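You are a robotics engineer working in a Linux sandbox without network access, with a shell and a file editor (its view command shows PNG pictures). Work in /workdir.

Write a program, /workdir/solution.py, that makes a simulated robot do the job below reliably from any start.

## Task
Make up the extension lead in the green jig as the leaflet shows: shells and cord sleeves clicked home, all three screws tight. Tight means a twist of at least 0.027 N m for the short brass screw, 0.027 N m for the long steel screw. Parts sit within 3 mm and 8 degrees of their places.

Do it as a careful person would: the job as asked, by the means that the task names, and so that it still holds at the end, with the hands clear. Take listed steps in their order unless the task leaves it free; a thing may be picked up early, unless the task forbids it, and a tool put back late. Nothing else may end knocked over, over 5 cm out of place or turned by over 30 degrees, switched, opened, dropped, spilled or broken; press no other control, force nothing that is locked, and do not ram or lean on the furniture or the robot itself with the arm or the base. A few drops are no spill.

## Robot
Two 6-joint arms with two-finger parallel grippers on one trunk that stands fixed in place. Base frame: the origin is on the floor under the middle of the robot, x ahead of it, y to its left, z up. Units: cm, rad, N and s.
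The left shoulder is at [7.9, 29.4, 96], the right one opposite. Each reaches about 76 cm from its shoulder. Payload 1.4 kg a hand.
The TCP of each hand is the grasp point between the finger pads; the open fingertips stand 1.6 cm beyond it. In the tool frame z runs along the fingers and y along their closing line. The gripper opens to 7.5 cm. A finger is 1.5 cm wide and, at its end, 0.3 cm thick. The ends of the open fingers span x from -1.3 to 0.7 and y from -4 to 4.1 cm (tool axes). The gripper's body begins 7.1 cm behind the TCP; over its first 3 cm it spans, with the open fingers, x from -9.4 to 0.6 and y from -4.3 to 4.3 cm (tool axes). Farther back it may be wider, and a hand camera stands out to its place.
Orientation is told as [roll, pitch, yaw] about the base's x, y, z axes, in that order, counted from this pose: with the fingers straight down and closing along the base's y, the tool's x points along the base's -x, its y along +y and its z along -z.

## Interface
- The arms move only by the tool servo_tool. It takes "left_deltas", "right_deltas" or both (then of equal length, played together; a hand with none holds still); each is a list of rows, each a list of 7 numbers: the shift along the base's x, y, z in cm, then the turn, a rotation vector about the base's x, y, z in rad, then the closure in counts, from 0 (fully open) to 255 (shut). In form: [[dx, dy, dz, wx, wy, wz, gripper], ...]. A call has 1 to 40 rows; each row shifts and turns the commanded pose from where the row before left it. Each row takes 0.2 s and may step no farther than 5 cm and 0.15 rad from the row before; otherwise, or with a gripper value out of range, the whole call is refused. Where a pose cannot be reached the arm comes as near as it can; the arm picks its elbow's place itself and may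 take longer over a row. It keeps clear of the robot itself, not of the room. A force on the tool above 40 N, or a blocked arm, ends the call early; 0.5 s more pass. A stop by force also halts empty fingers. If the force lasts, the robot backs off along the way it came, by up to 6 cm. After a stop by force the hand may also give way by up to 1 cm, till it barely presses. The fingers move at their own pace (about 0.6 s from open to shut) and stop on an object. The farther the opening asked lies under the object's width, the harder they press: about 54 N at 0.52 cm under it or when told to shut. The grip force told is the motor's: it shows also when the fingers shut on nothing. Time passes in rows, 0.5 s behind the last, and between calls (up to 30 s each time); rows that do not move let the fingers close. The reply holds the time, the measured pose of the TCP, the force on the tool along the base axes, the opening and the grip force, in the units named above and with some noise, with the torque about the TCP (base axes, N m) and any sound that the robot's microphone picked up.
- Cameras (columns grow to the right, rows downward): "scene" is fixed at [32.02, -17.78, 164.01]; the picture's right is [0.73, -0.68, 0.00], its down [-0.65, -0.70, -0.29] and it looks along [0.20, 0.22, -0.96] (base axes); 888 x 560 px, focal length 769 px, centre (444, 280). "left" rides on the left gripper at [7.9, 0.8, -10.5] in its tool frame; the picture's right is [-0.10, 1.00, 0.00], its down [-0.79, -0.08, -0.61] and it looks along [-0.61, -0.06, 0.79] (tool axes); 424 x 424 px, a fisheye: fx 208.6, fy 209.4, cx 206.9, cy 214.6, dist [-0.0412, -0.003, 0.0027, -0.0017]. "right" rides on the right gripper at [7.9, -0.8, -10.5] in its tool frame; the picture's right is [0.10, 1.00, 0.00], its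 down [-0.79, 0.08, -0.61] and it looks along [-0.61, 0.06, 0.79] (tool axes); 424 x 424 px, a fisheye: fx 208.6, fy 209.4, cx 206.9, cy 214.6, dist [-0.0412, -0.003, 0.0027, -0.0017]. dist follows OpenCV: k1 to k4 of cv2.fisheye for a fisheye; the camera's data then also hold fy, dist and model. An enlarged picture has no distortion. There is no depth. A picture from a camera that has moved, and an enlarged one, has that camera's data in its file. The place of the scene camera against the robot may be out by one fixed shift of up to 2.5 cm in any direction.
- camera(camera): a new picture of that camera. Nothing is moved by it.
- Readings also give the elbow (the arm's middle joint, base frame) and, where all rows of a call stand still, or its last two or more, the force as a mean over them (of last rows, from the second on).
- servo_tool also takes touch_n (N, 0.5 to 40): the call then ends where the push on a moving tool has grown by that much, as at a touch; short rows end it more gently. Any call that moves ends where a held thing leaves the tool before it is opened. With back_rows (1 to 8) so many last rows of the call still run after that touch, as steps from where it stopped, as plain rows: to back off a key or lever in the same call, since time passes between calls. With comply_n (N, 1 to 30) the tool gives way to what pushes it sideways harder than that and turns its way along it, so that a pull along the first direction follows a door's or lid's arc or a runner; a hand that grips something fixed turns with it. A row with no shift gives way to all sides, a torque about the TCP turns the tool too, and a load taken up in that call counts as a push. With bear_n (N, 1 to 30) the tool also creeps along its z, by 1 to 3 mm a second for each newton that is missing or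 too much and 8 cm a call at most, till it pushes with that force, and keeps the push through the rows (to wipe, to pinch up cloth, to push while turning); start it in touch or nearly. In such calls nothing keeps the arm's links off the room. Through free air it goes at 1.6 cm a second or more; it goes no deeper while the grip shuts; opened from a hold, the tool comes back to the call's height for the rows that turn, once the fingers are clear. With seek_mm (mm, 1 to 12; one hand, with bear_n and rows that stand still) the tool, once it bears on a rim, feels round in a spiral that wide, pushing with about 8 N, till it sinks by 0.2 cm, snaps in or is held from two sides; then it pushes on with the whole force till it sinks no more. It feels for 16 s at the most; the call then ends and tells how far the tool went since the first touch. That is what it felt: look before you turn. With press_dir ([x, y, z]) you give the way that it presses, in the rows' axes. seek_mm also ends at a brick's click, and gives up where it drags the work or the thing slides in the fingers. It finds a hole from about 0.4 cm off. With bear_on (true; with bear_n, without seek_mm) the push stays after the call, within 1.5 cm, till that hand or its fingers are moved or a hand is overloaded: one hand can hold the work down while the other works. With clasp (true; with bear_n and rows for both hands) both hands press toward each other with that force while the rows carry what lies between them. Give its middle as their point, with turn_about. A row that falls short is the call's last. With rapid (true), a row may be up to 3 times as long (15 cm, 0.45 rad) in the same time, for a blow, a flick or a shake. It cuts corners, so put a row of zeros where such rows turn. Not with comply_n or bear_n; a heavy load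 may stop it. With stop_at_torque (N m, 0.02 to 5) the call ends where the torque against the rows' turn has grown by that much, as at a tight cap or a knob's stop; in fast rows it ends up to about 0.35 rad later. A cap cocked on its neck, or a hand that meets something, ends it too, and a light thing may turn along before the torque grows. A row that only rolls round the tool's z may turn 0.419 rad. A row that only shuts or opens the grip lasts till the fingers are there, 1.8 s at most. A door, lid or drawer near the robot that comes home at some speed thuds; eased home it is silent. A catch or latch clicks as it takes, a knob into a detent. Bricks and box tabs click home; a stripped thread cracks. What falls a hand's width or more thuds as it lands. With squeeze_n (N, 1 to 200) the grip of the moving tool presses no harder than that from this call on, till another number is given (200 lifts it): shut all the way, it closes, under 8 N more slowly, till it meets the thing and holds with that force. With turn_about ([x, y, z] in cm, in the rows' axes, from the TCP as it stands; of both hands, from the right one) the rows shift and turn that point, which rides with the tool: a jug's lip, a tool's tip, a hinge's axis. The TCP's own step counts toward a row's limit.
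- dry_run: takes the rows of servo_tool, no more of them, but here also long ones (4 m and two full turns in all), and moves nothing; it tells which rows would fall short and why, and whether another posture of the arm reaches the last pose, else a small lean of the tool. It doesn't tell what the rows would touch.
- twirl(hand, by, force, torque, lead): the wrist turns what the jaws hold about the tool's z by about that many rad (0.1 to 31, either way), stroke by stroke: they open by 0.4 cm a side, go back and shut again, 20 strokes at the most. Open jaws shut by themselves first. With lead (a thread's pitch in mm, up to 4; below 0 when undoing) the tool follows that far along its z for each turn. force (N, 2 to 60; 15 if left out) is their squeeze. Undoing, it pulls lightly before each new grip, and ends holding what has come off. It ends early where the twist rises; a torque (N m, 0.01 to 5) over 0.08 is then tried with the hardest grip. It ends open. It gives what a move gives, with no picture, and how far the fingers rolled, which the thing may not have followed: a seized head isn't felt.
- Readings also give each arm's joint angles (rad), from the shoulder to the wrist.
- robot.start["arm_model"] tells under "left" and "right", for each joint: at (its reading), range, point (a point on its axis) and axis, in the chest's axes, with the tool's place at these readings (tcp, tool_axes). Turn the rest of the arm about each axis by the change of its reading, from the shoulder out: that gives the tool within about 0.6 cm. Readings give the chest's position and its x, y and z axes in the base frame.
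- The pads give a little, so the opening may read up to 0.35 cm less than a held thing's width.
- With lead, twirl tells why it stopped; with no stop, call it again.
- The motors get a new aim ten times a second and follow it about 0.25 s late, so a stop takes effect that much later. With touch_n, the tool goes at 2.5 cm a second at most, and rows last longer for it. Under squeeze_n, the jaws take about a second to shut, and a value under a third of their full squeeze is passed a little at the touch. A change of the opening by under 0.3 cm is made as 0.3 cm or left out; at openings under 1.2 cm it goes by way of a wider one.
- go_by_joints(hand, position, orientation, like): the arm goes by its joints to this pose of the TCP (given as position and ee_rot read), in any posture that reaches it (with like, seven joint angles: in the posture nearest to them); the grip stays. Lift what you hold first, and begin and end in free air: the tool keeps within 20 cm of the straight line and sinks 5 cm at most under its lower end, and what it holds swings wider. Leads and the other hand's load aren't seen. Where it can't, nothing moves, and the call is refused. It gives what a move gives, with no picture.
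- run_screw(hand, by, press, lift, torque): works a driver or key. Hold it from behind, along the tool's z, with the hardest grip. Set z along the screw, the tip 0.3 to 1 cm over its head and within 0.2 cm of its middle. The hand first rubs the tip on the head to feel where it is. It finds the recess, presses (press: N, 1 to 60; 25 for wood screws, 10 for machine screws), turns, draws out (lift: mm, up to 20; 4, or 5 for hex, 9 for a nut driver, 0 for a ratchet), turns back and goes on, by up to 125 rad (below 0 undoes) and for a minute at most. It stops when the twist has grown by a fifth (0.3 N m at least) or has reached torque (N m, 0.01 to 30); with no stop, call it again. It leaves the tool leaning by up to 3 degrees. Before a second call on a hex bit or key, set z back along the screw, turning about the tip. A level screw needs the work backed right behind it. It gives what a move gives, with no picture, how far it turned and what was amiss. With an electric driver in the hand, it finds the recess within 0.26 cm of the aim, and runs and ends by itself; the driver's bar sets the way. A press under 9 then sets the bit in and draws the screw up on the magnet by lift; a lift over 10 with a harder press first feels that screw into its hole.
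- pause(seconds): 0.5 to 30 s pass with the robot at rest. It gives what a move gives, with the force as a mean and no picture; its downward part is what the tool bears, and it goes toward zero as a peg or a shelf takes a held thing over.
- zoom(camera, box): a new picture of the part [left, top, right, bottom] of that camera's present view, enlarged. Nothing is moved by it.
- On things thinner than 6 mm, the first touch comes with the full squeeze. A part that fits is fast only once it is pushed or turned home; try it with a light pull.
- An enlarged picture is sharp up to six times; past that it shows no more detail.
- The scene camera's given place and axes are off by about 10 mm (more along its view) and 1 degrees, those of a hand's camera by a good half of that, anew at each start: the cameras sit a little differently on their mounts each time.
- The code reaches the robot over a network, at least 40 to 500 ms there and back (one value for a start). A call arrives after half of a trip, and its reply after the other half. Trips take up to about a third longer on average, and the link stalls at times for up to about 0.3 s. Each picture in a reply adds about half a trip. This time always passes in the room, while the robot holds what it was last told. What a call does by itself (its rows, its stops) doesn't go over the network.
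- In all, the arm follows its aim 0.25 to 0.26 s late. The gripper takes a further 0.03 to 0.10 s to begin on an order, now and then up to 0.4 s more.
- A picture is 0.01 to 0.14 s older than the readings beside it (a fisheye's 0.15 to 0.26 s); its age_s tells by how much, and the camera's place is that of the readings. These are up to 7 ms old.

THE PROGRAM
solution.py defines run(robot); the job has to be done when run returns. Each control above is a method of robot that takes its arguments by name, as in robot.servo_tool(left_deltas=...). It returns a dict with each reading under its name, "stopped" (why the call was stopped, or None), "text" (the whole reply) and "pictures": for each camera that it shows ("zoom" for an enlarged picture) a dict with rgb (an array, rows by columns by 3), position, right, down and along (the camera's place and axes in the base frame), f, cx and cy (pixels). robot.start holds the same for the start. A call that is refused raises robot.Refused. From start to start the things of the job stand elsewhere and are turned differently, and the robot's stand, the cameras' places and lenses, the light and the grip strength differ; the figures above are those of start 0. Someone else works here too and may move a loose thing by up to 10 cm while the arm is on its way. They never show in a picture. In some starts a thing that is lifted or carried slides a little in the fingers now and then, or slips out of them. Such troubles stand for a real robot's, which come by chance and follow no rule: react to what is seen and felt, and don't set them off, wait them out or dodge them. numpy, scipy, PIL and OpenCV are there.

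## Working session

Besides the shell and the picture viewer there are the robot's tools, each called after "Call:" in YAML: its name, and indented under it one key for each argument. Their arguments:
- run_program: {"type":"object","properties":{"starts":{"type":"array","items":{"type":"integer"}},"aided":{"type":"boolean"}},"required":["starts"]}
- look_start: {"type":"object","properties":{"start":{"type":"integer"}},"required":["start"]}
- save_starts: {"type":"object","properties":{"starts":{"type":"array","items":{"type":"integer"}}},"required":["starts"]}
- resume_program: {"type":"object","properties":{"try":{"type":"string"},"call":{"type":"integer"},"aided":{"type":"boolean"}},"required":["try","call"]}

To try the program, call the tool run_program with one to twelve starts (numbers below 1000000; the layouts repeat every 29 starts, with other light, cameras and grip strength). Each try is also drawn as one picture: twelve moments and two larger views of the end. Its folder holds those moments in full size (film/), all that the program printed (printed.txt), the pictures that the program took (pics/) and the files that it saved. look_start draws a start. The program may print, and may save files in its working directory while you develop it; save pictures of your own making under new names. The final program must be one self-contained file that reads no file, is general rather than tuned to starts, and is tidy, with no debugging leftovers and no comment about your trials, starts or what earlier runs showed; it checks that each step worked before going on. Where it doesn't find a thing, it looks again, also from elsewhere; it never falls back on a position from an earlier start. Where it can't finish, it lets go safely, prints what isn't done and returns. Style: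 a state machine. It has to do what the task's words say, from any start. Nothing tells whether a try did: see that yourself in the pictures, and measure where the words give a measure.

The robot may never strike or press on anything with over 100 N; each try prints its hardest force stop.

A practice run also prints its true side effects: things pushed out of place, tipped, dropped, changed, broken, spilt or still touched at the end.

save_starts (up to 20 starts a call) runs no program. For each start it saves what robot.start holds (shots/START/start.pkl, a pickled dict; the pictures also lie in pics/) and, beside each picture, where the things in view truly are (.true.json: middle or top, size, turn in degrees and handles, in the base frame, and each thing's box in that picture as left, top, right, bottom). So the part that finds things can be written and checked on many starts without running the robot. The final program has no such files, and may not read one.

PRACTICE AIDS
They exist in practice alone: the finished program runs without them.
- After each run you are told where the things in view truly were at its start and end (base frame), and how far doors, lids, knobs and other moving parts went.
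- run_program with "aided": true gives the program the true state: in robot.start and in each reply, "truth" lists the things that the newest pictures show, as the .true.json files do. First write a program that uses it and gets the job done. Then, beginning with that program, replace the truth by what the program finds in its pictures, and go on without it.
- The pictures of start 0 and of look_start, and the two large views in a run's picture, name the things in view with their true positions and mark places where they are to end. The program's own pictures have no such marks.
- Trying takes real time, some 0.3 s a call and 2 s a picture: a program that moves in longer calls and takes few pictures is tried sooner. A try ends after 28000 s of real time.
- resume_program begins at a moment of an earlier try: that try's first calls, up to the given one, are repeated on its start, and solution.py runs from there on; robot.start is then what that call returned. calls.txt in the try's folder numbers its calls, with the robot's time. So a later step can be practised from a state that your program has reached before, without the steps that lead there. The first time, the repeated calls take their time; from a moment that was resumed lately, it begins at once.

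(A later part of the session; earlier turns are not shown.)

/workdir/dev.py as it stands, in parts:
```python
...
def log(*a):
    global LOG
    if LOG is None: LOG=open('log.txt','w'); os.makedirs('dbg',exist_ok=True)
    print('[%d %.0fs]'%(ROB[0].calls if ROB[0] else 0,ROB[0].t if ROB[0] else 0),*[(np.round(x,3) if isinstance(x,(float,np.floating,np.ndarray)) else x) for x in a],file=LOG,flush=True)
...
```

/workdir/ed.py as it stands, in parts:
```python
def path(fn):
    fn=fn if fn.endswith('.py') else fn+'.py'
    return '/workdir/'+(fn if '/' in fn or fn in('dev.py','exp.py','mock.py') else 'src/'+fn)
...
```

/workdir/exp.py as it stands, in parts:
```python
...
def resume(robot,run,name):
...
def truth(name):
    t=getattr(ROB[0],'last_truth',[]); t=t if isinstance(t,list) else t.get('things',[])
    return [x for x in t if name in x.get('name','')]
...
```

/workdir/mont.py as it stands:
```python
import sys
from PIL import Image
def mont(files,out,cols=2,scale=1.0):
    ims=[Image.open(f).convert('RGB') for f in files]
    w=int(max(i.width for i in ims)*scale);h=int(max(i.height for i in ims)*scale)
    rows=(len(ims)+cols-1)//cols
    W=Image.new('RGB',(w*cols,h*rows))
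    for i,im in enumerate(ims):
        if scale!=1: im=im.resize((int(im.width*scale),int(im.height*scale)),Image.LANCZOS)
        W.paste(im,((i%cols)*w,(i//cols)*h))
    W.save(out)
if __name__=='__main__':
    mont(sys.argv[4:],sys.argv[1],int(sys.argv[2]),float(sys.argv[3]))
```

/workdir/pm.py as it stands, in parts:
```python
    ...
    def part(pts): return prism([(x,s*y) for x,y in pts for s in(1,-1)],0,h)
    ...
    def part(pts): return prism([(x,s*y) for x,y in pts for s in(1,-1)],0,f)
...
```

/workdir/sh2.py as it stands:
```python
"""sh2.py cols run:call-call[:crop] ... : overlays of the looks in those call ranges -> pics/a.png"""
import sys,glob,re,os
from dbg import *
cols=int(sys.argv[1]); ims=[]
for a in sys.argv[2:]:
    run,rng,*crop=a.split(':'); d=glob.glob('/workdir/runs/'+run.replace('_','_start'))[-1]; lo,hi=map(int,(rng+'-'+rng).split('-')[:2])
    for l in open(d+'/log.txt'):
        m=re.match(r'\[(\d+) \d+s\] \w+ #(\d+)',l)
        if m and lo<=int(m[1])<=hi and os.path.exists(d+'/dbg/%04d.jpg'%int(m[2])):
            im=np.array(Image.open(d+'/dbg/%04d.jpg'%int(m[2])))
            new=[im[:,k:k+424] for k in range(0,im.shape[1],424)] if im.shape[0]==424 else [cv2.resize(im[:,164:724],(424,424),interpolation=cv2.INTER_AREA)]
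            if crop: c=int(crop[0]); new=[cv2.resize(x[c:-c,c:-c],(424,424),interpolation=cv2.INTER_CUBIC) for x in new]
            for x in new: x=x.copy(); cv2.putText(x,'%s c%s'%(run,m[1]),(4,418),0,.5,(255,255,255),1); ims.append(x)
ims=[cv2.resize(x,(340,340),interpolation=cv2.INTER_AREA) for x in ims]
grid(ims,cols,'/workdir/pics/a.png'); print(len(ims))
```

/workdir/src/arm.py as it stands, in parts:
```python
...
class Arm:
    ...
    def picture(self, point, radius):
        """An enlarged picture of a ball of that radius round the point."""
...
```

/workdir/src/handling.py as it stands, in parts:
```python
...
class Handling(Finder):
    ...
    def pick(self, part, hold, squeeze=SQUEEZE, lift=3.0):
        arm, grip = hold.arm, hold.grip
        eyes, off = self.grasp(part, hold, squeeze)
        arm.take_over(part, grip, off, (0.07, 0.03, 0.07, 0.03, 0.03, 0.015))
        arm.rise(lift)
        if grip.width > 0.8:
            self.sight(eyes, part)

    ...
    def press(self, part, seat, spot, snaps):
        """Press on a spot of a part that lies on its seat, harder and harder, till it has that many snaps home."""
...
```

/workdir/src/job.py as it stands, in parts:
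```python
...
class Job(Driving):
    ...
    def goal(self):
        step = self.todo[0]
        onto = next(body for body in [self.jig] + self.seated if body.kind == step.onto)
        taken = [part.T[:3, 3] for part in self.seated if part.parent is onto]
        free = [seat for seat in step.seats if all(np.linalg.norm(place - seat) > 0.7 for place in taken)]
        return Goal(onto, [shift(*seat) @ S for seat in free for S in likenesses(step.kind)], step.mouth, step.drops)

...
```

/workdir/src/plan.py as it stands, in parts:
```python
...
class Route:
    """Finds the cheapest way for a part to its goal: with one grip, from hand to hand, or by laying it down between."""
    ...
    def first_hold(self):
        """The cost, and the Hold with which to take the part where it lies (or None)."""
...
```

```bash
cd /workdir; cat src/plan.py; cat src/passing.py
```

```text
from passing import *

# ---------------------------------------------------------------- choosing grips and ways

MAP_CORNER, MAP_CELL = np.array([-60.0, -22.0]), 0.2
PASS_COST, STAGE_COST = 0.8, 1.6


class Goal:
    """The seats of a part on another body, the height above them at which it enters, and those at which it may be let go."""

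    def __init__(self, onto, seats, mouth, drops):
        self.onto, self.seats, self.mouth, self.drops = onto, seats, mouth, np.arange(drops[0], drops[1] + 0.01, 0.1)


def reach(arm, P, grip):
    """What a grip on a part at P costs at the least."""
    return np.inf if grip.T[:3, 2] @ P[2, :3] > -0.4 else strain(arm, P @ grip.T, raised(P @ grip.T, HOVER))


class Planner(Passing):
    def heights(self, *but):
        """A function that tells the height of the highest known thing at each point."""
        grid = np.full((220, 500), TABLE_Z, np.float32)
        pieces = [apply(b.world, piece) for b in self.obstacles(self.room, *but) for piece in b.solid.pieces]
        for corners in sorted(pieces, key=lambda c: c[:, 2].max()):
            outline = cv2.convexHull(np.round((corners[:, :2] - MAP_CORNER) / MAP_CELL).astype(np.int32))
            cv2.fillConvexPoly(grid, outline, float(corners[:, 2].max()))

        def height(points):
            cells = np.clip(np.round((np.asarray(points)[..., :2] - MAP_CORNER) / MAP_CELL).astype(int), 0, (499, 219))
            return grid[cells[..., 1], cells[..., 0]]
        return height

    def stages(self, part, R):
        """Poses, each with a cost, in which the part could lie, resting like that, free and level on the board or the jig."""
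        height, rest = self.heights(part), lying(part.kind, R)
        half = apply(rest, part.solid.corners).max(0)[:2]
        grid = np.array(list(product(*(np.linspace(-1, 1, int(4 * h) + 8) for h in half), [0])))
        spots = np.array(list(product(np.arange(-29, 4.1, 0.5), np.arange(-9, 6.1, 0.5), [0])))
        spots[:, 2] = height(spots)
        spots = spots[(np.abs(spots[:, 2]) < 0.1) | (np.abs(spots[:, 2] - JIG_SEAT) < 0.1)]

        def levels(size, yaw):
            return height(spots[:, None] + (grid * np.r_[size, 0]) @ rz(yaw).T) - spots[:, 2:]

        poses = []
        for yaw in np.radians(np.arange(0, 180, 30)):
            around = [levels(half + margin, yaw) for margin in (0.3, 0.7, 1.1, 1.5)]
            room = sum((level.max(1) < 0.05) * (0.5 + 0.5 * (level.min(1) > -0.05)) for level in around)
            room *= np.abs(levels(np.maximum(0.7 * half, np.minimum(half + 0.6, 1.2)), yaw)).max(1) < 0.05
            cost, taken = 0.3 * (4 - room) + 0.2 * (spots[:, 2] < 1) + 0.04 * np.maximum(spots[:, 1], 0), []
            for k in np.argsort(cost)[:np.count_nonzero(room)]:
                if room[k] and len(taken) < 5 and all(np.linalg.norm(spots[k] - spot) > 6 for spot in taken):
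                    taken.append(spots[k])
                    poses += [(cost[k], pose(rz(yaw + turn), spots[k]) @ rest) for turn in (0, np.pi)]
        return poses

    def set_down(self, arm):
        """Lay the held part on a free place, however it lies between the fingers."""
        part, options = arm.held, []
        places = sorted(self.stages(part, rests(part.kind)[0]), key=lambda place: place[0])[:40:2]
        for (cost, P), yaw, pitch in product(places, np.radians(np.arange(0, 360, 45)), PITCHES):
            T = pose(rz(yaw) @ DOWN @ ry(pitch))
            corners = [apply(*pair) for pair in ((T @ part.T, part.solid.corners), (T, FINGERS[1].corners))]
            middle, ground = apply(T @ part.T, part.solid.middle), apply(P, part.solid.corners)[:, 2].min()
            lowest = np.vstack(corners)[:, 2].min()
            T = shift(*(apply(P, part.solid.middle) - middle)[:2], ground + 0.2 - lowest) @ T
            options.append((cost + middle[2] - lowest, T))

        def judge(item):
            cost, T = item
            cost += strain(arm, T, raised(T, HOVER))
            return cost < np.inf and gap(arm.solids(T, arm.width + 1.2, True), self.obstacles(), 0.1) >= 0.1 and (cost, T)

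        T = cheapest([(option[0], option) for option in options], judge)[1]
        if T is None:
            raise Stuck("there is no place for the %s" % part.kind)
        self.go(arm, raised(T, HOVER))
        arm.set_on(T, within=0.25)
        self.let_go(arm, arm.width + 1.2)

    def any_hold(self, part, seed):
        """A Hold with which to take a part out of an awkward place or posture, or None; another seed favours other holds."""
        def judge(pair):
            hold = self.hold(pair[0], part, part.world, pair[1], PICK_DROPS + (0.14, 0.2))
            return hold and (hold.cost + pair[1].cost + random.uniform(0, 0.15 * seed), hold)

        random = np.random.default_rng(seed)
        pairs = product(self.arms.values(), GRIPS[part.kind] + list(rough_grips(part.solid, part.world)))
        return cheapest([(grip.cost + reach(arm, part.world, grip), (arm, grip)) for arm, grip in pairs], judge, patience=6)[1]

    def cramp(self, part):
        """A cost for what stands round a part, and for there being no hold on it."""
        height, corners = self.heights(part), apply(part.world, part.solid.outline[::len(part.solid.outline) // 30])
        around = np.array([rz(k * np.pi / 4)[0] * margin for k in range(8) for margin in (0.3, 0.6, 0.9, 1.2)])
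        held = any(self.hold(arm, part, part.world, grip, PICK_DROPS[-1:]) for arm, grip in product(self.arms.values(), GRIPS[part.kind]))
        return 6 * np.mean(height(corners[:, None] + around) > corners[:, 2].min() + 0.15) + 1.5 * (not held)

    def shove(self, part, loose):
        """Push a part, or a loose one beside it, along the ground till there is more room round it; tells which it pushed."""
        def judge(item):
            cost, body, way, steps = item
            things, points = self.obstacles(body), apply(body.world, body.solid.outline)

            def fits_at(arm, T):
                room = min(gap(arm.solids(raised(T, z), 0.0), things + [body], 0.2) for z in (0.15, 0.8))
                return room > 0.03 and min(room, *(gap(arm.solids(step @ T, 0.0), things, 0.2) for step in steps[2::2]))

            back = np.r_[body.middle[:2], height(body.middle) + 0.06] + way * ((points - body.middle) @ way).min()
            turns = np.arctan2(way[1], way[0]) + np.radians([90, 180, 270])
            for aside, behind in product((0, 0.3, -0.3, 0.55, -0.55), (0.55, 0.9)):
                extra, how = self.fingertip(back + aside * np.cross(UP, way) - behind * way, turns, fits_at, WIDE)
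                if how is not None:
                    return cost + 0.3 * extra + 0.5 * abs(aside), (body, way * (steps[-1][:3, 3] @ way + behind - 0.3), *how)
            return None

        options, height = [], self.heights(*loose)
        for body in (b for b in loose if b is part or gap([(part.world, part.solid)], [b], 1.0) < 1.0):
            start, things = body.T, self.obstacles(body)
            along = start[:3, 2] if "screw" in body.kind else start[:3, 0]
            for turn, length in product(np.arange(8) * np.pi / 4, (1.5, 2.7, 4.2)):
                way = rz(turn) @ unit(along * (1, 1, 0))
                steps = [shift(*t * way + 0.12 * UP) for t in np.arange(0, length + 0.1, 0.3)]
                rooms = [gap([(step @ start, body.solid)], things, 0.1) for step in steps]
                track = body.middle + np.outer(np.arange(0, length + 0.8, 0.3), way)
                if min(rooms) > rooms[0] - 0.03 and np.ptp(height(track)) < 0.1 and track[-1, 1] > min(TABLE_EDGE + 1, track[0, 1]):
                    body.T = shift(*length * way) @ start
                    cost = self.cramp(part) + 0.08 * length + 0.3 * abs(np.sin(2 * turn))
                    options.append((cost, (cost, body, way, steps)))
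                    body.T = start
        best = cheapest(options, judge, patience=3)[1]
        if best is None:
            raise Stuck("the fingers cannot get at the %s" % part.kind)
        body, way, arm, T, point = best
        self.note("shove", body.kind, way, arm.side, T[:3, 0], T[:3, 2])
        T = self.come_over(arm, T, point, body)
        arm.set_on(raised(T, -0.1), point)
        T = shift(*(T - arm.T)[:2, 3], 0) @ arm.T
        for share in np.linspace(0, 1, int(np.linalg.norm(way) / 0.5) + 2)[1:]:
            arm.settle(shift(*share * way) @ T, point, within=(0.15, 0.15, 0.1), angle=0.04, tries=2)
        arm.nudge(-0.4 * unit(way))
        arm.rise(HOVER)
        body.T = shift(*way / 2) @ body.T
        return body


class Route:
    """Finds the cheapest way for a part to its goal: with one grip, from hand to hand, or by laying it down between."""

    def __init__(self, cell, part, goal):
        self.cell, self.part, self.goal = cell, part, goal
        self.pairs = list(product(cell.arms.values(), GRIPS[part.kind]))
        self.finish, self.passing, self.least, self.stages = map(cache, (self.finish, self.passing, self.least, self.stages))

    def least(self, arm, grip):
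        return min(reach(arm, self.goal.onto.world @ seat, grip) for seat in self.goal.seats)

    def bound(self, arm, grip):
        return min(self.least(arm, grip), PASS_COST + 0.5)

    def finish(self, arm, grip):
        """The cost, and the Hold and the seat, for seating the part with this grip."""
        def judge(seat):
            hold = self.cell.hold(arm, self.part, self.goal.onto.world @ seat, grip, self.goal.drops)
            return hold and (hold.cost, (hold, seat))

        return cheapest([(reach(arm, self.goal.onto.world @ seat, grip), seat) for seat in self.goal.seats], judge)

    def passing(self, giver, give, need=0.27):
        """The cost and the Meeting for passing the part to a grip with which the other hand can seat it."""
        taker = self.cell.other(giver)

        def judge(item):
            grip, S = item
            cost = PASS_COST + grip.cost + self.finish(taker, grip)[0]
            meeting = cost < np.inf and self.cell.meeting(self.part, giver, give, Grip(S @ grip.T, grip.width), need)
            return meeting and (cost + meeting.cost, meeting)

        options = [(PASS_COST + 0.5 + grip.cost + self.least(taker, grip) + 0.5 * abs((S @ grip.T)[:3, 2] @ give.T[:3, 2]), (grip, S))
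                   for grip, S in product(GRIPS[self.part.kind], likenesses(self.part.kind))]
        return cheapest(options, judge)

    def onward(self, arm, grip):
        cost = self.finish(arm, grip)[0]
        return cost if cost < PASS_COST + 1 else min(cost, self.passing(arm, grip)[0])

    def taking(self, P):
        """The cost and the Hold for taking the part at P, so that it need not be laid down again."""
        def judge(pair):
            hold = self.cell.hold(pair[0], self.part, P, pair[1], PICK_DROPS)
            return hold and (hold.cost + pair[1].cost + self.onward(*pair), hold)

        options = [(grip.cost + reach(arm, P, grip), (arm, grip)) for arm, grip in self.pairs]
        return cheapest([(cost + self.bound(*pair), pair) for cost, pair in options if cost < np.inf], judge)

    def stages(self, k):
        """Places where the part could lie in its k-th way, each with a lower bound of what it costs from there."""
        found = []
        for cost, P in self.cell.stages(self.part, rests(self.part.kind)[k]):
            options = [(grip.cost + reach(arm, P, grip), (arm, grip)) for arm, grip in self.pairs if grip.cost < 1.2]
            options = [(own + self.bound(*pair), (own, pair)) for own, pair in options if own < np.inf]
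            found.append((cost, cheapest(options, lambda item: (item[0] + self.onward(*item[1]), item))[0], P))
        return found

    def laying(self, arm, grip, limit=np.inf):
        """The cost, and the Hold and the part's pose, for laying it down from this grip where it can be taken better."""
        def judge(item):
            cost, P, S = item
            hold = self.cell.hold(arm, self.part, P @ S, grip, np.arange(0, 0.7, 0.1))
            return hold and (STAGE_COST + cost + hold.cost + self.taking(P)[0], (hold, P @ S))

        options = []
        for k, R in enumerate(rests(self.part.kind)):
            S = min(likenesses(self.part.kind), key=lambda S: (R @ S[:3, :3] @ grip.T[:3, 2])[2])
            if (R @ S[:3, :3] @ grip.T[:3, 2])[2] < -0.5:
                options += [(STAGE_COST + cost + ahead + reach(arm, P @ S, grip), (cost, P, S)) for cost, ahead, P in self.stages(k)]
        return cheapest(options, judge, limit, 3)

    def first_hold(self):
        """The cost, and the Hold with which to take the part where it lies (or None)."""
        P = self.part.world
        cost, best = self.taking(P)
        if cost > STAGE_COST + 0.8:
            for arm in self.cell.arms.values():
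                options = sorted(((grip.cost + reach(arm, P, grip), grip) for grip in GRIPS[self.part.kind]), key=lambda o: o[0])
                holds = filter(None, (self.cell.hold(arm, self.part, P, grip, PICK_DROPS) for bound, grip in options if bound < np.inf))
                for hold in islice(holds, 3):
                    own = hold.cost + hold.grip.cost
                    cost, best = min((cost, best), (own + self.laying(arm, hold.grip, cost - own)[0], hold), key=lambda o: o[0])
        self.cell.note("route", self.part.kind, cost)
        return cost, best

    def next_step(self, arm):
        """What to do with the held part: ("SEAT", (Hold, seat)), ("PASS", Meeting) or ("LAY", (Hold, pose))."""
        present, meant = arm.present_grip(), arm.meant_grip
        near = np.linalg.norm(twist(inv(meant.T) @ present.T) * (1, 1, 1, 2, 2, 2)) < 0.25
        for grip in [meant, present][::1 if near else -1]:
            steps = [("SEAT", *self.finish(arm, grip))]
            if steps[0][1] > PASS_COST + 1.5:
                steps.append(("PASS", *self.passing(arm, grip, 0.27 if grip is meant else 0.15)))
                steps.append(("LAY", *self.laying(arm, grip, min(step[1] for step in steps) - 0.7)))
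            name, cost, how = min(steps, key=lambda step: step[1])
            self.cell.note("step", name, cost, near)
            if cost < np.inf:
                return name, how
        raise Stuck("the %s cannot be taken on as it is held" % self.part.kind)
from handling import *

# ---------------------------------------------------------------- passing a part from hand to hand

STANDOFF = 4.5


class Meeting:
    """The taking hand's grip, the part's pose in the air, the play that each hand opens by, and the cost."""

    def __init__(self, grip, P, play, cost):
        self.grip, self.P, self.play, self.cost = grip, P, play, cost


def drawn_back(T, distance):
    return T @ shift(0, 0, -distance)


class Passing(Handling):
    def rendezvous(self, part, hands, wide=None):
        """The cost and the pose of the part in the air before the robot, for two hands at given poses on it."""
        across = unit(hands["right"][:3, 2] - hands["left"][:3, 2])
        frame = np.c_[across, np.linalg.svd([across])[2][1:].T]
        frame[:, 2] *= np.linalg.det(frame)
        middle = (hands["left"][:3, 3] + hands["right"][:3, 3]) / 2
        robot = self.arms["right"].base[:3, 3]
        options = []
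        for z, yaw, tilt, spin in product((10, 16), (0, -0.5, 0.5), (0, -0.5, 0.5), np.radians(np.arange(0, 360, 24))):
            R = rz(np.pi + yaw) @ ry(tilt) @ rx(spin) @ frame.T
            P, cost = pose(R, (robot[0], min(-6, robot[1] + 43), z) - R @ middle), 0.0
            for side, T in hands.items():
                T = P @ T
                q = self.arms[side].joints_for(T) if T[2, 2] < 0.1 and cost < np.inf else None
                cost += np.inf if slack(q) < 0.12 else 0.5 * (1 + T[2, 2]) ** 2 + 2 * max(0, 0.45 - slack(q)) + max(0, 1.2 - q[2])
            if cost < np.inf:
                options.append((cost, (cost, P)))

        def judge(item):
            cost, P = item
            things = self.obstacles(part)
            poses = [(self.arms[side], drawn_back(P @ T, back)) for side, T in hands.items() for back in (0, STANDOFF)]
            if any(slack(arm.joints_for(T)) < 0.05 or gap(arm.solids(T, OPEN) + [(P, part.solid)], things, 2) < 2 for arm, T in poses):
                return None
            room = apart(*(arm.balls(arm.joints_for(T), OPEN if arm is wide else 3.0) for arm, T in poses[::2]))
            return room > self.berth - 2.5 and (cost + 0.3 * max(0, 3 - room), P)

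        return cheapest(options, judge)

    def inspect(self, arm):
        """Show the held part to the other hand's camera from the side, to learn how it lies between the fingers."""
        part, other = arm.held, self.other(arm)
        point = (apply(part.T, part.solid.middle) + (0, 0, 1)) / 2
        aim = unit(other.camera.T[:3, :3] @ (0, -0.32, 1))
        level = ry(np.arctan2(-aim[0], aim[2]))
        options = []
        for facing, spin in product((1, -1), np.radians([0, 60, 120, 180, 240, 300])):
            R = rx(facing * 1.3) @ rz(spin) @ level
            T = pose(R, point - (17 + part.solid.radius) * R @ aim - R @ other.camera.T[:3, 3])
            if gap(other.solids(T, OPEN), [Body(*pair) for pair in arm.solids(np.eye(4), loaded=True)], 2.5) >= 2.5:
                options.append((abs(T[2, 2]), T))

        def judge(T):
            cost, P = self.rendezvous(part, {arm.side: inv(part.T), other.side: inv(part.T) @ T}, other)
            return P is not None and (cost, (P @ inv(part.T), T))

        best = cheapest(options, judge)[1]
        if best is None:
            raise Stuck("the %s cannot be shown to the other hand" % part.kind)
        held, T = best
        other.grip(OPEN)
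        self.go(arm, held)
        self.travel(other, other.joints_for(held @ T))
        part.doubt((0.1, 0.01, 0.1, 0.02, 0.15, 0.01), arm.T @ shift(0, 0, TIP_Z - 0.3))
        for turn in (0, 0.6):
            if turn:
                arm.follow([arm.q + (0, 0, 0, 0, 0, -turn * np.sign(arm.q[5]))])
            arm.loosen()
            self.sight([other], part, part.solid.radius + 2.2, point=apply(arm.T, point), search=True)

    def room_between(self, part, holder, held, mover, grip, play, need):
        """The room that a hand has to come to its grip on a part, or leave it, beside the hand that holds it."""
        there = [Body(*pair) for pair in holder.solids(held.T, held.width)]
        room = 0.8
        for back in (0, 1, 2.2, STANDOFF):
            solids = mover.solids(drawn_back(grip.T, back), grip.width + 2 * play)
            room = gap(solids, there, room)
            if room < need or gap(solids[:2], [Body(np.eye(4), part.solid)], 0.2) < 0.15:
                return 0.0
        return room

    def meeting(self, part, giver, give, take, need=0.12):
        """Where the giver, with its grip, can pass the part to the other hand's grip; or None."""
        taker = self.other(giver)
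        if np.linalg.norm(take.T[:3, 2] - give.T[:3, 2]) < 0.6 or np.linalg.norm((take.T - give.T)[:3] @ (0, 0, 1.1, 1)) < 1:
            return None
        rooms = []
        for play in (0.55, 0.35):
            room = self.room_between(part, giver, give, taker, take, play, need)
            rooms.append((room and min(room, self.room_between(part, taker, take, giver, give, play, need)), play))
        room, play = max(rooms, key=lambda r: r[0] + 0.3 * r[1] * (r[0] > 0))
        if room == 0:
            return None
        cost, P = self.rendezvous(part, {giver.side: give.T, taker.side: take.T})
        tips = apply(take.T, box(-0.4, 0.5, -take.width / 2 - play, take.width / 2 + play, 0, 1))
        eye = (give.T @ giver.camera.T)[:3, 3]
        blind = 1 - self.visible(eye, tips, giver.solids(give.T, give.width)[:2])
        return None if P is None else Meeting(take, P, play, 0.4 * cost + 2 * (0.8 - room) + 0.55 - play + 0.6 * blind)

    def hand_over(self, giver, meeting, squeeze=SQUEEZE):
        part, taker, give, take = giver.held, self.other(giver), giver.present_grip(), meeting.grip
        taker.grip(take.width + 2 * meeting.play)
        self.go(giver, meeting.P @ inv(part.T))
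        self.travel(taker, taker.joints_for(drawn_back(part.world @ take.T, STANDOFF)))
        for arm in (giver, taker):
            arm.loosen()
        for back, within in ((STANDOFF, 0.5), (2.0, 0.15), (0.9, 0.08)):
            taker.settle(drawn_back(part.world @ take.T, back), within=within, angle=0.03)
            between_hands = (apply(giver.T, (0, 0, 1)) + apply(taker.T, (0, 0, 1))) / 2
            self.sight([taker, giver], part, 2.6 + back / 2 + 0.3 * part.solid.radius, point=between_hands, search=back == STANDOFF)
        taker.settle(part.world @ take.T, within=0.06, angle=0.025)
        off = twist(inv(part.world @ take.T) @ taker.T)
        taker.grip(0, squeeze)
        self.note("taken", off, taker.width, take.width, taker.grip_force)
        if not fits(taker.width, take):
            taker.grip(take.width + 2 * meeting.play)
            raise Stuck("the %s hand missed the %s" % (taker.side, part.kind))
        giver.grip(give.width + 2 * meeting.play)
        giver.held = None
        taker.take_over(part, take, off, (0.07, 0.03, 0.07, 0.04, 0.06, 0.015))
        giver.glide(shift(*-STANDOFF * giver.T[:3, 2]), step=0.4)
```

```bash
cd /workdir; for s in 35 36 39; do echo == $s; grep -E "SOUND|STOPPED|pressed|== PRESS" runs/071_start$s/log.txt | cut -c1-110 | sed -E 's/real.*//' | head -42; done; grep -rn -i "snap\|catch" runs/071_start39/printed.txt runs/071_start39/*.txt | grep -v log.txt | head -5
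```

```text
== 35
[585 1178s] == PRESS black sleeve 
[605 1219s] pressed 0 [-0.077  0.129  0.129  0.064  0.049  0.063]
[624 1247s] SOUND heard: snap
[628 1253s] pressed 1 [-0.05   0.189 -0.11   0.047 -0.005  0.116]
[681 1339s] == PRESS white sleeve 
[701 1376s] SOUND heard: snap
[705 1382s] pressed 1 [-0.059  0.058 -0.018 -0.045  0.046  0.014]
[759 1482s] == PRESS cream upper shell 
[776 1522s] SOUND heard: snap, snap
[777 1524s] SOUND heard: pop
[780 1528s] pressed 1 [ 0.054 -0.048  0.01   0.027 -0.002 -0.   ]
[803 1565s] pressed 1 [ 0.05   0.015  0.063  0.029 -0.008 -0.001]
[819 1594s] STOPPED stopped in row 6 (right hand): the arm was blocked (hand on something outside); the comman
[823 1601s] pressed 1 [ 0.057 -0.046  0.045  0.028 -0.     0.012]
[879 1703s] == PRESS cream upper shell 
[895 1739s] SOUND heard: snap
[898 1743s] pressed 2 [ 0.022  0.002 -0.07   0.034 -0.007  0.007]
[947 1834s] == PRESS white upper shell 
[965 1870s] SOUND heard: snap, snap
[969 1877s] pressed 2 [-0.032  0.022 -0.091  0.016 -0.002  0.004]
[1075 2087s] STOPPED stopped in row 15 (left hand): the held thing left the tool; the commanded pose is now th
[1075 2087s] SOUND heard: thud
== 36
[255 645s] STOPPED stopped in row 3 (left hand): the held thing left the tool; the commanded pose is now the m
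[632 1347s] == PRESS black sleeve 
[654 1389s] SOUND heard: snap
[658 1395s] pressed 1 [-0.053  0.134 -0.085  0.064  0.001  0.071]
[702 1475s] == PRESS white sleeve 
[727 1523s] SOUND heard: snap
[731 1529s] pressed 1 [-0.053 -0.038  0.126 -0.02   0.007 -0.015]
[779 1619s] == PRESS cream upper shell 
[800 1665s] SOUND heard: snap, snap
[802 1670s] SOUND heard: pop
[804 1672s] pressed 1 [-0.036  0.031  0.089  0.034 -0.013 -0.007]
[824 1707s] SOUND heard: snap
[828 1713s] pressed 2 [-0.064 -0.058  0.044 -0.007  0.014  0.008]
[886 1806s] == PRESS white upper shell 
[907 1844s] SOUND heard: snap
[908 1846s] SOUND heard: snap
[909 1848s] SOUND heard: pop
[912 1852s] pressed 1 [ 0.044 -0.022  0.052  0.014  0.004 -0.001]
[935 1888s] SOUND heard: snap
[939 1894s] pressed 2 [-0.021  0.052 -0.106  0.021 -0.015 -0.004]
== 39
[578 1217s] == PRESS black sleeve 
[601 1265s] pressed 0 [-0.076  0.117  0.134  0.087  0.089  0.095]
[626 1305s] pressed 0 [-0.054  0.124  0.192  0.108  0.083  0.096]
[643 1334s] SOUND heard: snap
[647 1340s] pressed 1 [-0.045  0.082 -0.006  0.101  0.023  0.106]
[684 1421s] == PRESS white sleeve 
[710 1466s] SOUND heard: snap
[714 1472s] pressed 1 [-0.01  -0.023  0.076  0.013 -0.002 -0.009]
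[769 1563s] == PRESS cream upper shell 
[787 1603s] SOUND heard: snap, snap
[791 1610s] pressed 2 [ 0.132  0.176  0.283  0.07  -0.037  0.009]
[829 1684s] == PRESS white upper shell 
[847 1730s] SOUND heard: snap, snap
[851 1736s] pressed 2 [ 0.02   0.038  0.065  0.026  0.015 -0.003]
[1413 2959s] STOPPED stopped in row 11 (right hand): the torque grew by the amount asked; the commanded pose i
[1666 3441s] STOPPED stopped in row 13 (right hand): the torque grew by the amount asked; the commanded pose i
[2119 4296s] STOPPED stopped in row 11 (right hand): the torque grew by the amount asked; the commanded pose i
```

```bash
cd /workdir; python3 sh2.py cols 071_35:855-880:40 2>&1 | tail -2; sed -n '/^\[85[4-9] /p;/^\[8[67][0-9] /p' runs/071_start35/log.txt | grep "look #" | cut -c1-200
```

```text
    cols=int(sys.argv[1]); ims=[]
ValueError: invalid literal for int() with base 10: 'cols'
[857 1675s] look #145 r 0.68/0.47 u2=12 jig:0.68/2421(113) cream_upper:0.67/1684(93) f:0.81/264(33) f:0.82/244(31) | c:-0.14,-0.01,0.07,-0.1,2.6,0.1 h:-0.01,-0.01,-0.01,0.0,0.0,-0.0 h:0.01,-0.02,-0.00
[861 1680s] look #146 r 0.66/0.47 u2=16 jig:0.67/2608(111) cream_upper:0.63/1674(83) cream_lower:0.40/1162(19) f:0.79/259(31) f:0.74/246(27) | c:-0.00,-0.00,0.00,-0.1,-0.0,0.0 c:-0.00,0.00,-0.00,0.0,-
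[865 1685s] look #147 r 0.66/0.47 u2=18 jig:0.66/2644(111) cream_upper:0.66/1710(90) cream_lower:0.39/981(17) f:0.82/264(33) f:0.73/253(27) | c:0.00,-0.00,0.01,0.0,-0.1,0.0 c:-0.00,0.00,-0.00,0.0,-0.0
[879 1703s] look #148 r 0.68/0.52 u2=9 jig:0.65/2970(113) cream_upper:0.84/1885(136) cream_lower:0.40/494(13) f:0.85/223(31) f:0.75/185(22) | c:-0.02,-0.01,0.07,1.4,0.0,0.2 c:-0.00,0.00,-0.00,-0.0,-0.
```

```bash
cd /workdir; python3 sh2.py 4 071_35:855-880:40 2>&1 | tail -2
```

```text
8
```

View /workdir/pics/a.png

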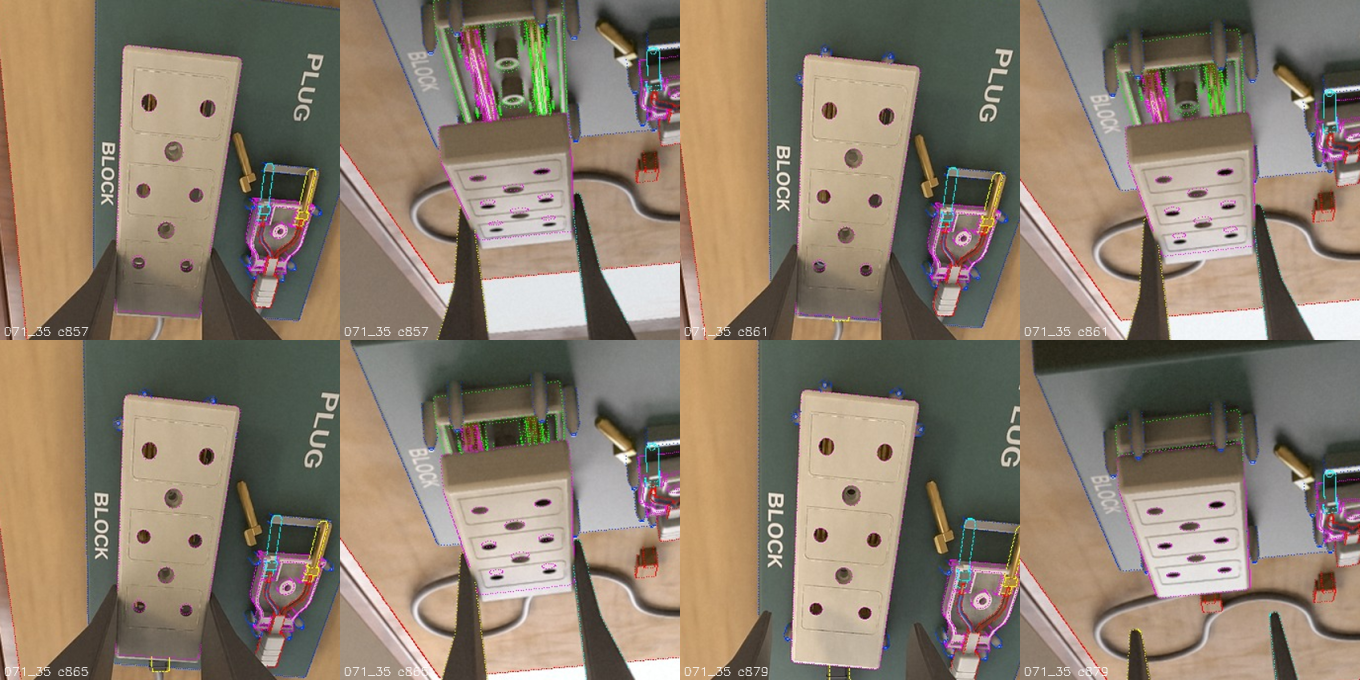

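```bash
cd /workdir; ls runs/071_start35/cp_7* runs/071_start36/cp_7* | tr '\n' ' '; cat shots/0/pics/000_scene.true.json | head -c 900; sed -n 1,200p dev.py | grep -n "SOUND\|def \|truth" | head -40
```

```text
runs/071_start35/cp_705.pkl runs/071_start35/cp_724.pkl runs/071_start35/cp_759.pkl runs/071_start36/cp_702.pkl runs/071_start36/cp_731.pkl runs/071_start36/cp_756.pkl runs/071_start36/cp_779.pkl {"time_s": 0.0, "things": [{"name": "brass prong", "centre": [51.5, 6.3, 73.3], "size": [2.7, 0.5, 0.7], "yaw": 98.0, "tilt": 9, "foot_top_z": [72.7, 73.8], "box": [399, 257, 417, 273]}, {"name": "brass contact rail", "centre": [49.3, 27.2, 72.2], "size": [7.4, 0.5, 1.1], "yaw": 156.0, "tilt": 90, "foot_top_z": [72.0, 72.5], "box": [284, 156, 319, 173]}, {"name": "brass prong", "centre": [46.6, 7.3, 73.3], "size": [2.7, 0.5, 0.7], "yaw": 139.0, "tilt": 9, "foot_top_z": [72.7, 73.8], "box": [363, 282, 385, 287]}, {"name": "brass contact rail", "centre": [48.4, 12.8, 73.5], "size": [7.4, 0.5, 1.1], "yaw": 2.0, "tilt": 0, "foot_top_z": [73.0, 74.1], "box": [333, 224, 379, 266]}, {"name": "white lower shell", "centre": [60.8, 4.5, 74.0], "size": [3.7, 2.8, 0.7], "yaw": -90.0, "tilt": 0, "foot_top_z": [73.6, 74.3], "box": [455, 209, 489, 242]}, {"name": "cream lower shell", "centre": [61.0, 110:def log(*a):
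15:    def __init__(s,r,calls=0): s.r=r; s.start=r.start; s.calls=calls; s.t=0; s.Refused=r.Refused; s.truth={}; s.see(r.start); ROB[0]=s
16:    def see(s,r):
18:        if r.get('truth'): s.last_truth=r['truth']
19:    def __getattr__(s,k):
20:        if k.startswith('__') or k in('r','last_truth'): raise AttributeError(k)
21:        def f(**a):
25:                if 'sound' in l or 'heard' in l or 'click' in l or 'thud' in l or 'crack' in l: log('SOUND',l[:200])
28:def short(b): return getattr(b,'kind','f' if b.solid in FINGERS.values() else 'hand')
29:def note(self,what,*a):
36:            def frozen(b):
56:def snap(cell,point,half=74,name=''):
62:def _getstate(s): d=dict(s.__dict__); d.pop('image'); return d
63:def _setstate(s,d): s.__dict__.update(d); s.image=cv2.GaussianBlur(s.rgb.astype(np.float32),(0,0),0.7)
66:    def persistent_id(s,o):
73:def save(obj,name,say=True):
75:def undump(fn):
77:        def persistent_load(s,i): return SOLIDS[i[2:]] if i[0]=='S' else FINGERS[int(i[2:])]
79:def load(robot,fn):
82:        def persistent_load(s,i): return px if i=='robot' else SOLIDS[i[2:]] if i[0]=='S' else FINGERS[int(i[2:])]
87:def send(self,commands,**o):
```

```bash
cd /workdir; cat > solution.py <<'EOF'
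import sys; sys.path.insert(0,'/workdir')
from exp import *
import handling
def run(robot):
    c=resume(robot,'071_start35','759'); c.state=State.PRESS; part=c.part
    DUMP[0]=False
    R=c.arms['right']
    def tr():
        return [(t['name'][:11],t['centre'][2],t['foot_top_z'],t['tilt']) for n in ('cream upper','cream lower','black cord') for t in truth(n)]
    note=c.note
    def n2(what,*a):
        note(what,*a)
        if what=='press' and a[0] in (6,15,21,27):
            R.picture(part.middle,5); log('T',tr())
    c.note=n2
    for x,n in ((-0.5,2),(-0.5,9)):
        c.press(part,c.seat,Spot((x,0,1.13)),n); log('pressed',part.snaps,tr())
    route=Route(c,part,c.goal()); _,hold=route.first_hold()
    c.pick(part,hold,lift=1.0); log('lifted',tr())
EOF
```

```text
(no output)
```

Call:
resume_program:
  try: "071_start35"
  call: 759
  aided: true

```text
start 35: the program ran to its end; ended at 1612 s after 75 calls; force stops 0; side effects: el block cover is still touched; picture: runs/076_start35/film.png
truly, at the start (base frame, cm): brass prong middle [49.0, 11.7, 73.3], turned -158.0 degrees; brass contact rail middle [49.5, 27.2, 74.4], turned -123.0 degrees; brass contact rail middle [55.7, 35.7, 72.5], turned 84.0 degrees; white lower shell middle [60.8, 9.5, 74.0], turned -90.0 degrees; cream lower shell middle [61.0, 18.5, 74.0], turned -90.0 degrees; white upper shell middle [54.6, 9.5, 74.0], turned -90.0 degrees; cream upper shell middle [54.3, 18.5, 73.6], turned -90.0 degrees; white cord sleeve middle [57.0, -16.1, 74.0], turned -90.0 degrees; black cord sleeve middle [51.2, -16.6, 74.0], turned -90.0 degrees; long steel screw middle [56.9, 25.0, 73.2], turned -166.0 degrees; long steel screw middle [54.6, 32.3, 72.2], turned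 -177.0 degrees; yellow flat screwdriver middle [60.1, 26.8, 79.7], turned -90.0 degrees; green jig middle [53.8, -2.0, 74.4], turned -90.0 degrees; lead work board middle [53.8, -5.0, 74.6], turned -90.0 degrees; short grey cord middle [53.8, -29.6, 73.3]; orange tester screwdriver middle [68.0, 30.1, 72.6], turned -12.0 degrees
truly, at the end (base frame, cm): brass prong middle [57.2, -2.7, 75.5], turned -88.0 degrees; brass contact rail middle [49.6, -2.2, 75.6], turned 90.0 degrees; brass prong middle [54.0, -1.5, 74.9], turned -62.0 degrees; brass contact rail middle [51.5, -2.2, 75.6], turned -90.0 degrees; white lower shell middle [56.3, -4.9, 75.3], turned -90.0 degrees; cream lower shell middle [50.5, -2.7, 75.3], turned -90.0 degrees; white upper shell middle [54.6, 9.5, 74.0], turned -90.0 degrees; cream upper shell middle [50.5, -2.6, 76.3], turned -90.0 degrees; white cord sleeve middle [56.3, -6.3, 75.6], turned -90.0 degrees; black cord sleeve middle [50.5, -7.5, 75.9], turned -84.0 degrees; long steel screw middle [54.6, 32.3, 72.2], turned -177.0 degrees; green jig middle [53.1, -2.7, 74.7], turned -90.0 degrees; lead work board middle [53.8, -5.0, 74.6], turned -90.0 degrees; yellow flat screwdriver middle [60.1, 26.8, 79.7], turned -90.0 degrees; short grey cord middle [53.6, -20.1, 73.7]; orange tester screwdriver middle [68.0, 30.1, 72.6], turned -12.0 degrees
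```

```bash
cd /workdir; grep -v "look #" runs/076_start35/log.txt | cut -c1-190 | tail -50
```

```text
[774 1513s] press 6 [ 0.302 -0.855  7.421] [-0.452 -2.566  3.434]
[775 1513s] T [('cream upper', 76.1, [75.5, 76.8], 0), ('cream lower', 75.0, [74.5, 75.4], 0), ('black cord ', 75.4, [75.0, 75.9], 0)]
[776 1515s] press 11 [-0.546  0.611 12.236] [-0.541 -2.643  3.265]
[777 1517s] press 15 [-0.387 -0.441 15.025] [-0.437 -2.748  3.13 ]
[778 1517s] T [('cream upper', 76.1, [75.5, 76.7], 0), ('cream lower', 75.0, [74.5, 75.4], 0), ('black cord ', 75.4, [75.0, 75.9], 0)]
[779 1519s] press 18 [-1.314  0.336 18.081] [-0.453 -2.785  3.012]
[780 1521s] SOUND heard: snap, snap
[780 1521s] press 21 [-0.428 -0.115 20.419] [-0.376 -2.91   2.748]
[781 1521s] T [('cream upper', 76.0, [75.3, 76.6], 1), ('cream lower', 74.9, [74.4, 75.3], 0), ('black cord ', 75.3, [74.8, 75.7], 0)]
[782 1523s] SOUND heard: pop
[785 1527s] pressed 1 [('cream upper', 76.0, [75.4, 76.6], 0), ('cream lower', 74.9, [74.4, 75.3], 0), ('black cord ', 75.3, [74.9, 75.8], 0)]
[795 1542s] press 6 [-0.725  0.385  6.192] [-0.453 -2.572  3.379]
[796 1542s] T [('cream upper', 76.0, [75.4, 76.6], 0), ('cream lower', 74.9, [74.4, 75.3], 0), ('black cord ', 75.3, [74.9, 75.8], 0)]
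[797 1544s] press 11 [-0.674  0.225 11.691] [-0.388 -2.639  3.185]
[798 1546s] press 15 [-1.164  0.968 15.518] [-0.418 -2.758  3.087]
[799 1546s] T [('cream upper', 76.0, [75.4, 76.6], 0), ('cream lower', 74.9, [74.4, 75.3], 0), ('black cord ', 75.3, [74.9, 75.8], 0)]
[800 1548s] press 18 [-1.412  0.785 18.305] [-0.407 -2.819  2.979]
[801 1550s] SOUND heard: snap
[801 1550s] press 21 [-0.227 -0.473 19.885] [-0.349 -2.892  2.831]
[802 1550s] T [('cream upper', 75.9, [75.3, 76.5], 0), ('cream lower', 74.9, [74.4, 75.3], 0), ('black cord ', 75.3, [74.9, 75.8], 0)]
[803 1552s] press 24 [-0.96  -0.169 22.606] [-0.283 -3.033  2.569]
[804 1554s] press 27 [-0.601 -0.951 24.799] [-0.222 -3.067  2.498]
[805 1554s] T [('cream upper', 75.9, [75.3, 76.5], 0), ('cream lower', 74.9, [74.4, 75.3], 0), ('black cord ', 75.3, [74.9, 75.8], 0)]
[806 1556s] press 30 [-0.039 -0.839 26.862] [-0.121 -3.279  1.927]
[810 1562s] pressed 2 [('cream upper', 75.9, [75.3, 76.5], 0), ('cream lower', 74.9, [74.4, 75.3], 0), ('black cord ', 75.3, [74.9, 75.8], 0)]
[810 1562s] route cream upper shell 0.259
[810 1562s] PICK right tilt=[24.  0.] x=[-0.9 -0. ] open=4.80 cost=0.05 gT=[2.68 0.   2.02] w=3.70 drop=0.00 [ 0.07 -2.52  2.39  0.48 -0.46 -0.2 ]
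[813 1576s] spotter 1.211
[828 1600s] shut [ 0.029 -0.078  0.029  0.005 -0.     0.003] 3.66 3.7 16.5
[834 1605s] lifted [('cream upper', 76.3, [75.6, 77.1], 2), ('cream lower', 75.3, [74.7, 75.9], 2), ('black cord ', 75.9, [75.3, 76.4], 2)]
```

```bash
cd /workdir; ls pics | head -50; ls runs | head -8; ls runs/001*/ runs/002*/ runs/003*/ | head -60
```

```text
a.png
b.png
c.png
m0.png
m1.png
002_start0
003_start3
004_start0
006_start3
007_start1
008_start1
009_start1
009_start13
runs/002_start0/:
calls.txt
film
film.png
pics
printed.txt
solution.py
z_cord.png
z_jig.png
z_l1.png
z_l2.png
z_l3.png
z_l4.png
z_l5.png
z_l6.png
z_l7.png
z_l8.png
z_leaf.png
z_p1.png
z_p2.png
z_p3.png
z_parts.png

runs/003_start3/:
calls.txt
film
film.png
pics
printed.txt
solution.py
z_1.png
z_2.png
z_3.png
z_4.png
z_5.png
z_6.png
z_7.png
z_8.png
z_9.png
z_h1.png
z_jig1.png
z_jig2.png
z_sd.png
z_sh1.png
z_sh2.png
z_sl.pngls: cannot access 'runs/001*/': No such file or directory
```

View /workdir/runs/002_start0/z_leaf.png

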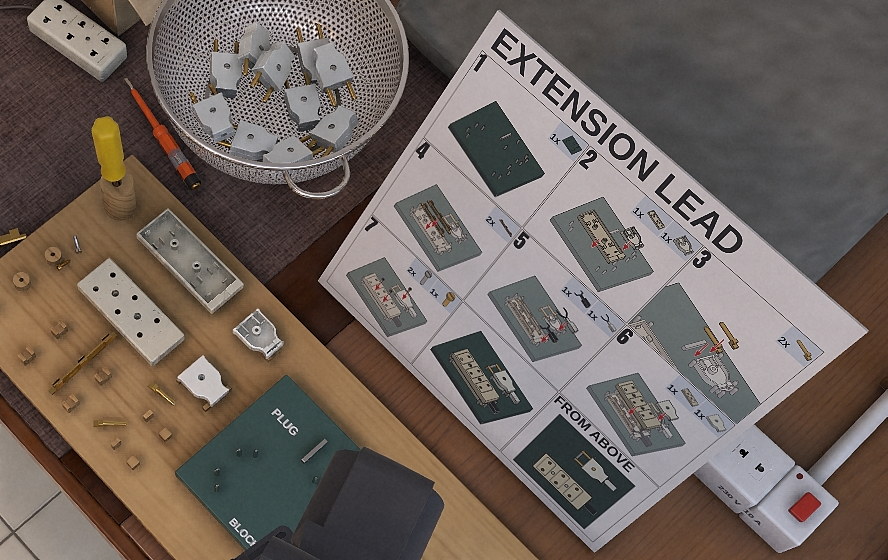

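```bash
cd /workdir; python3 mont.py pics/a.png 4 0.42 runs/002_start0/z_l[1-8].png
```

```text
(no output)
```

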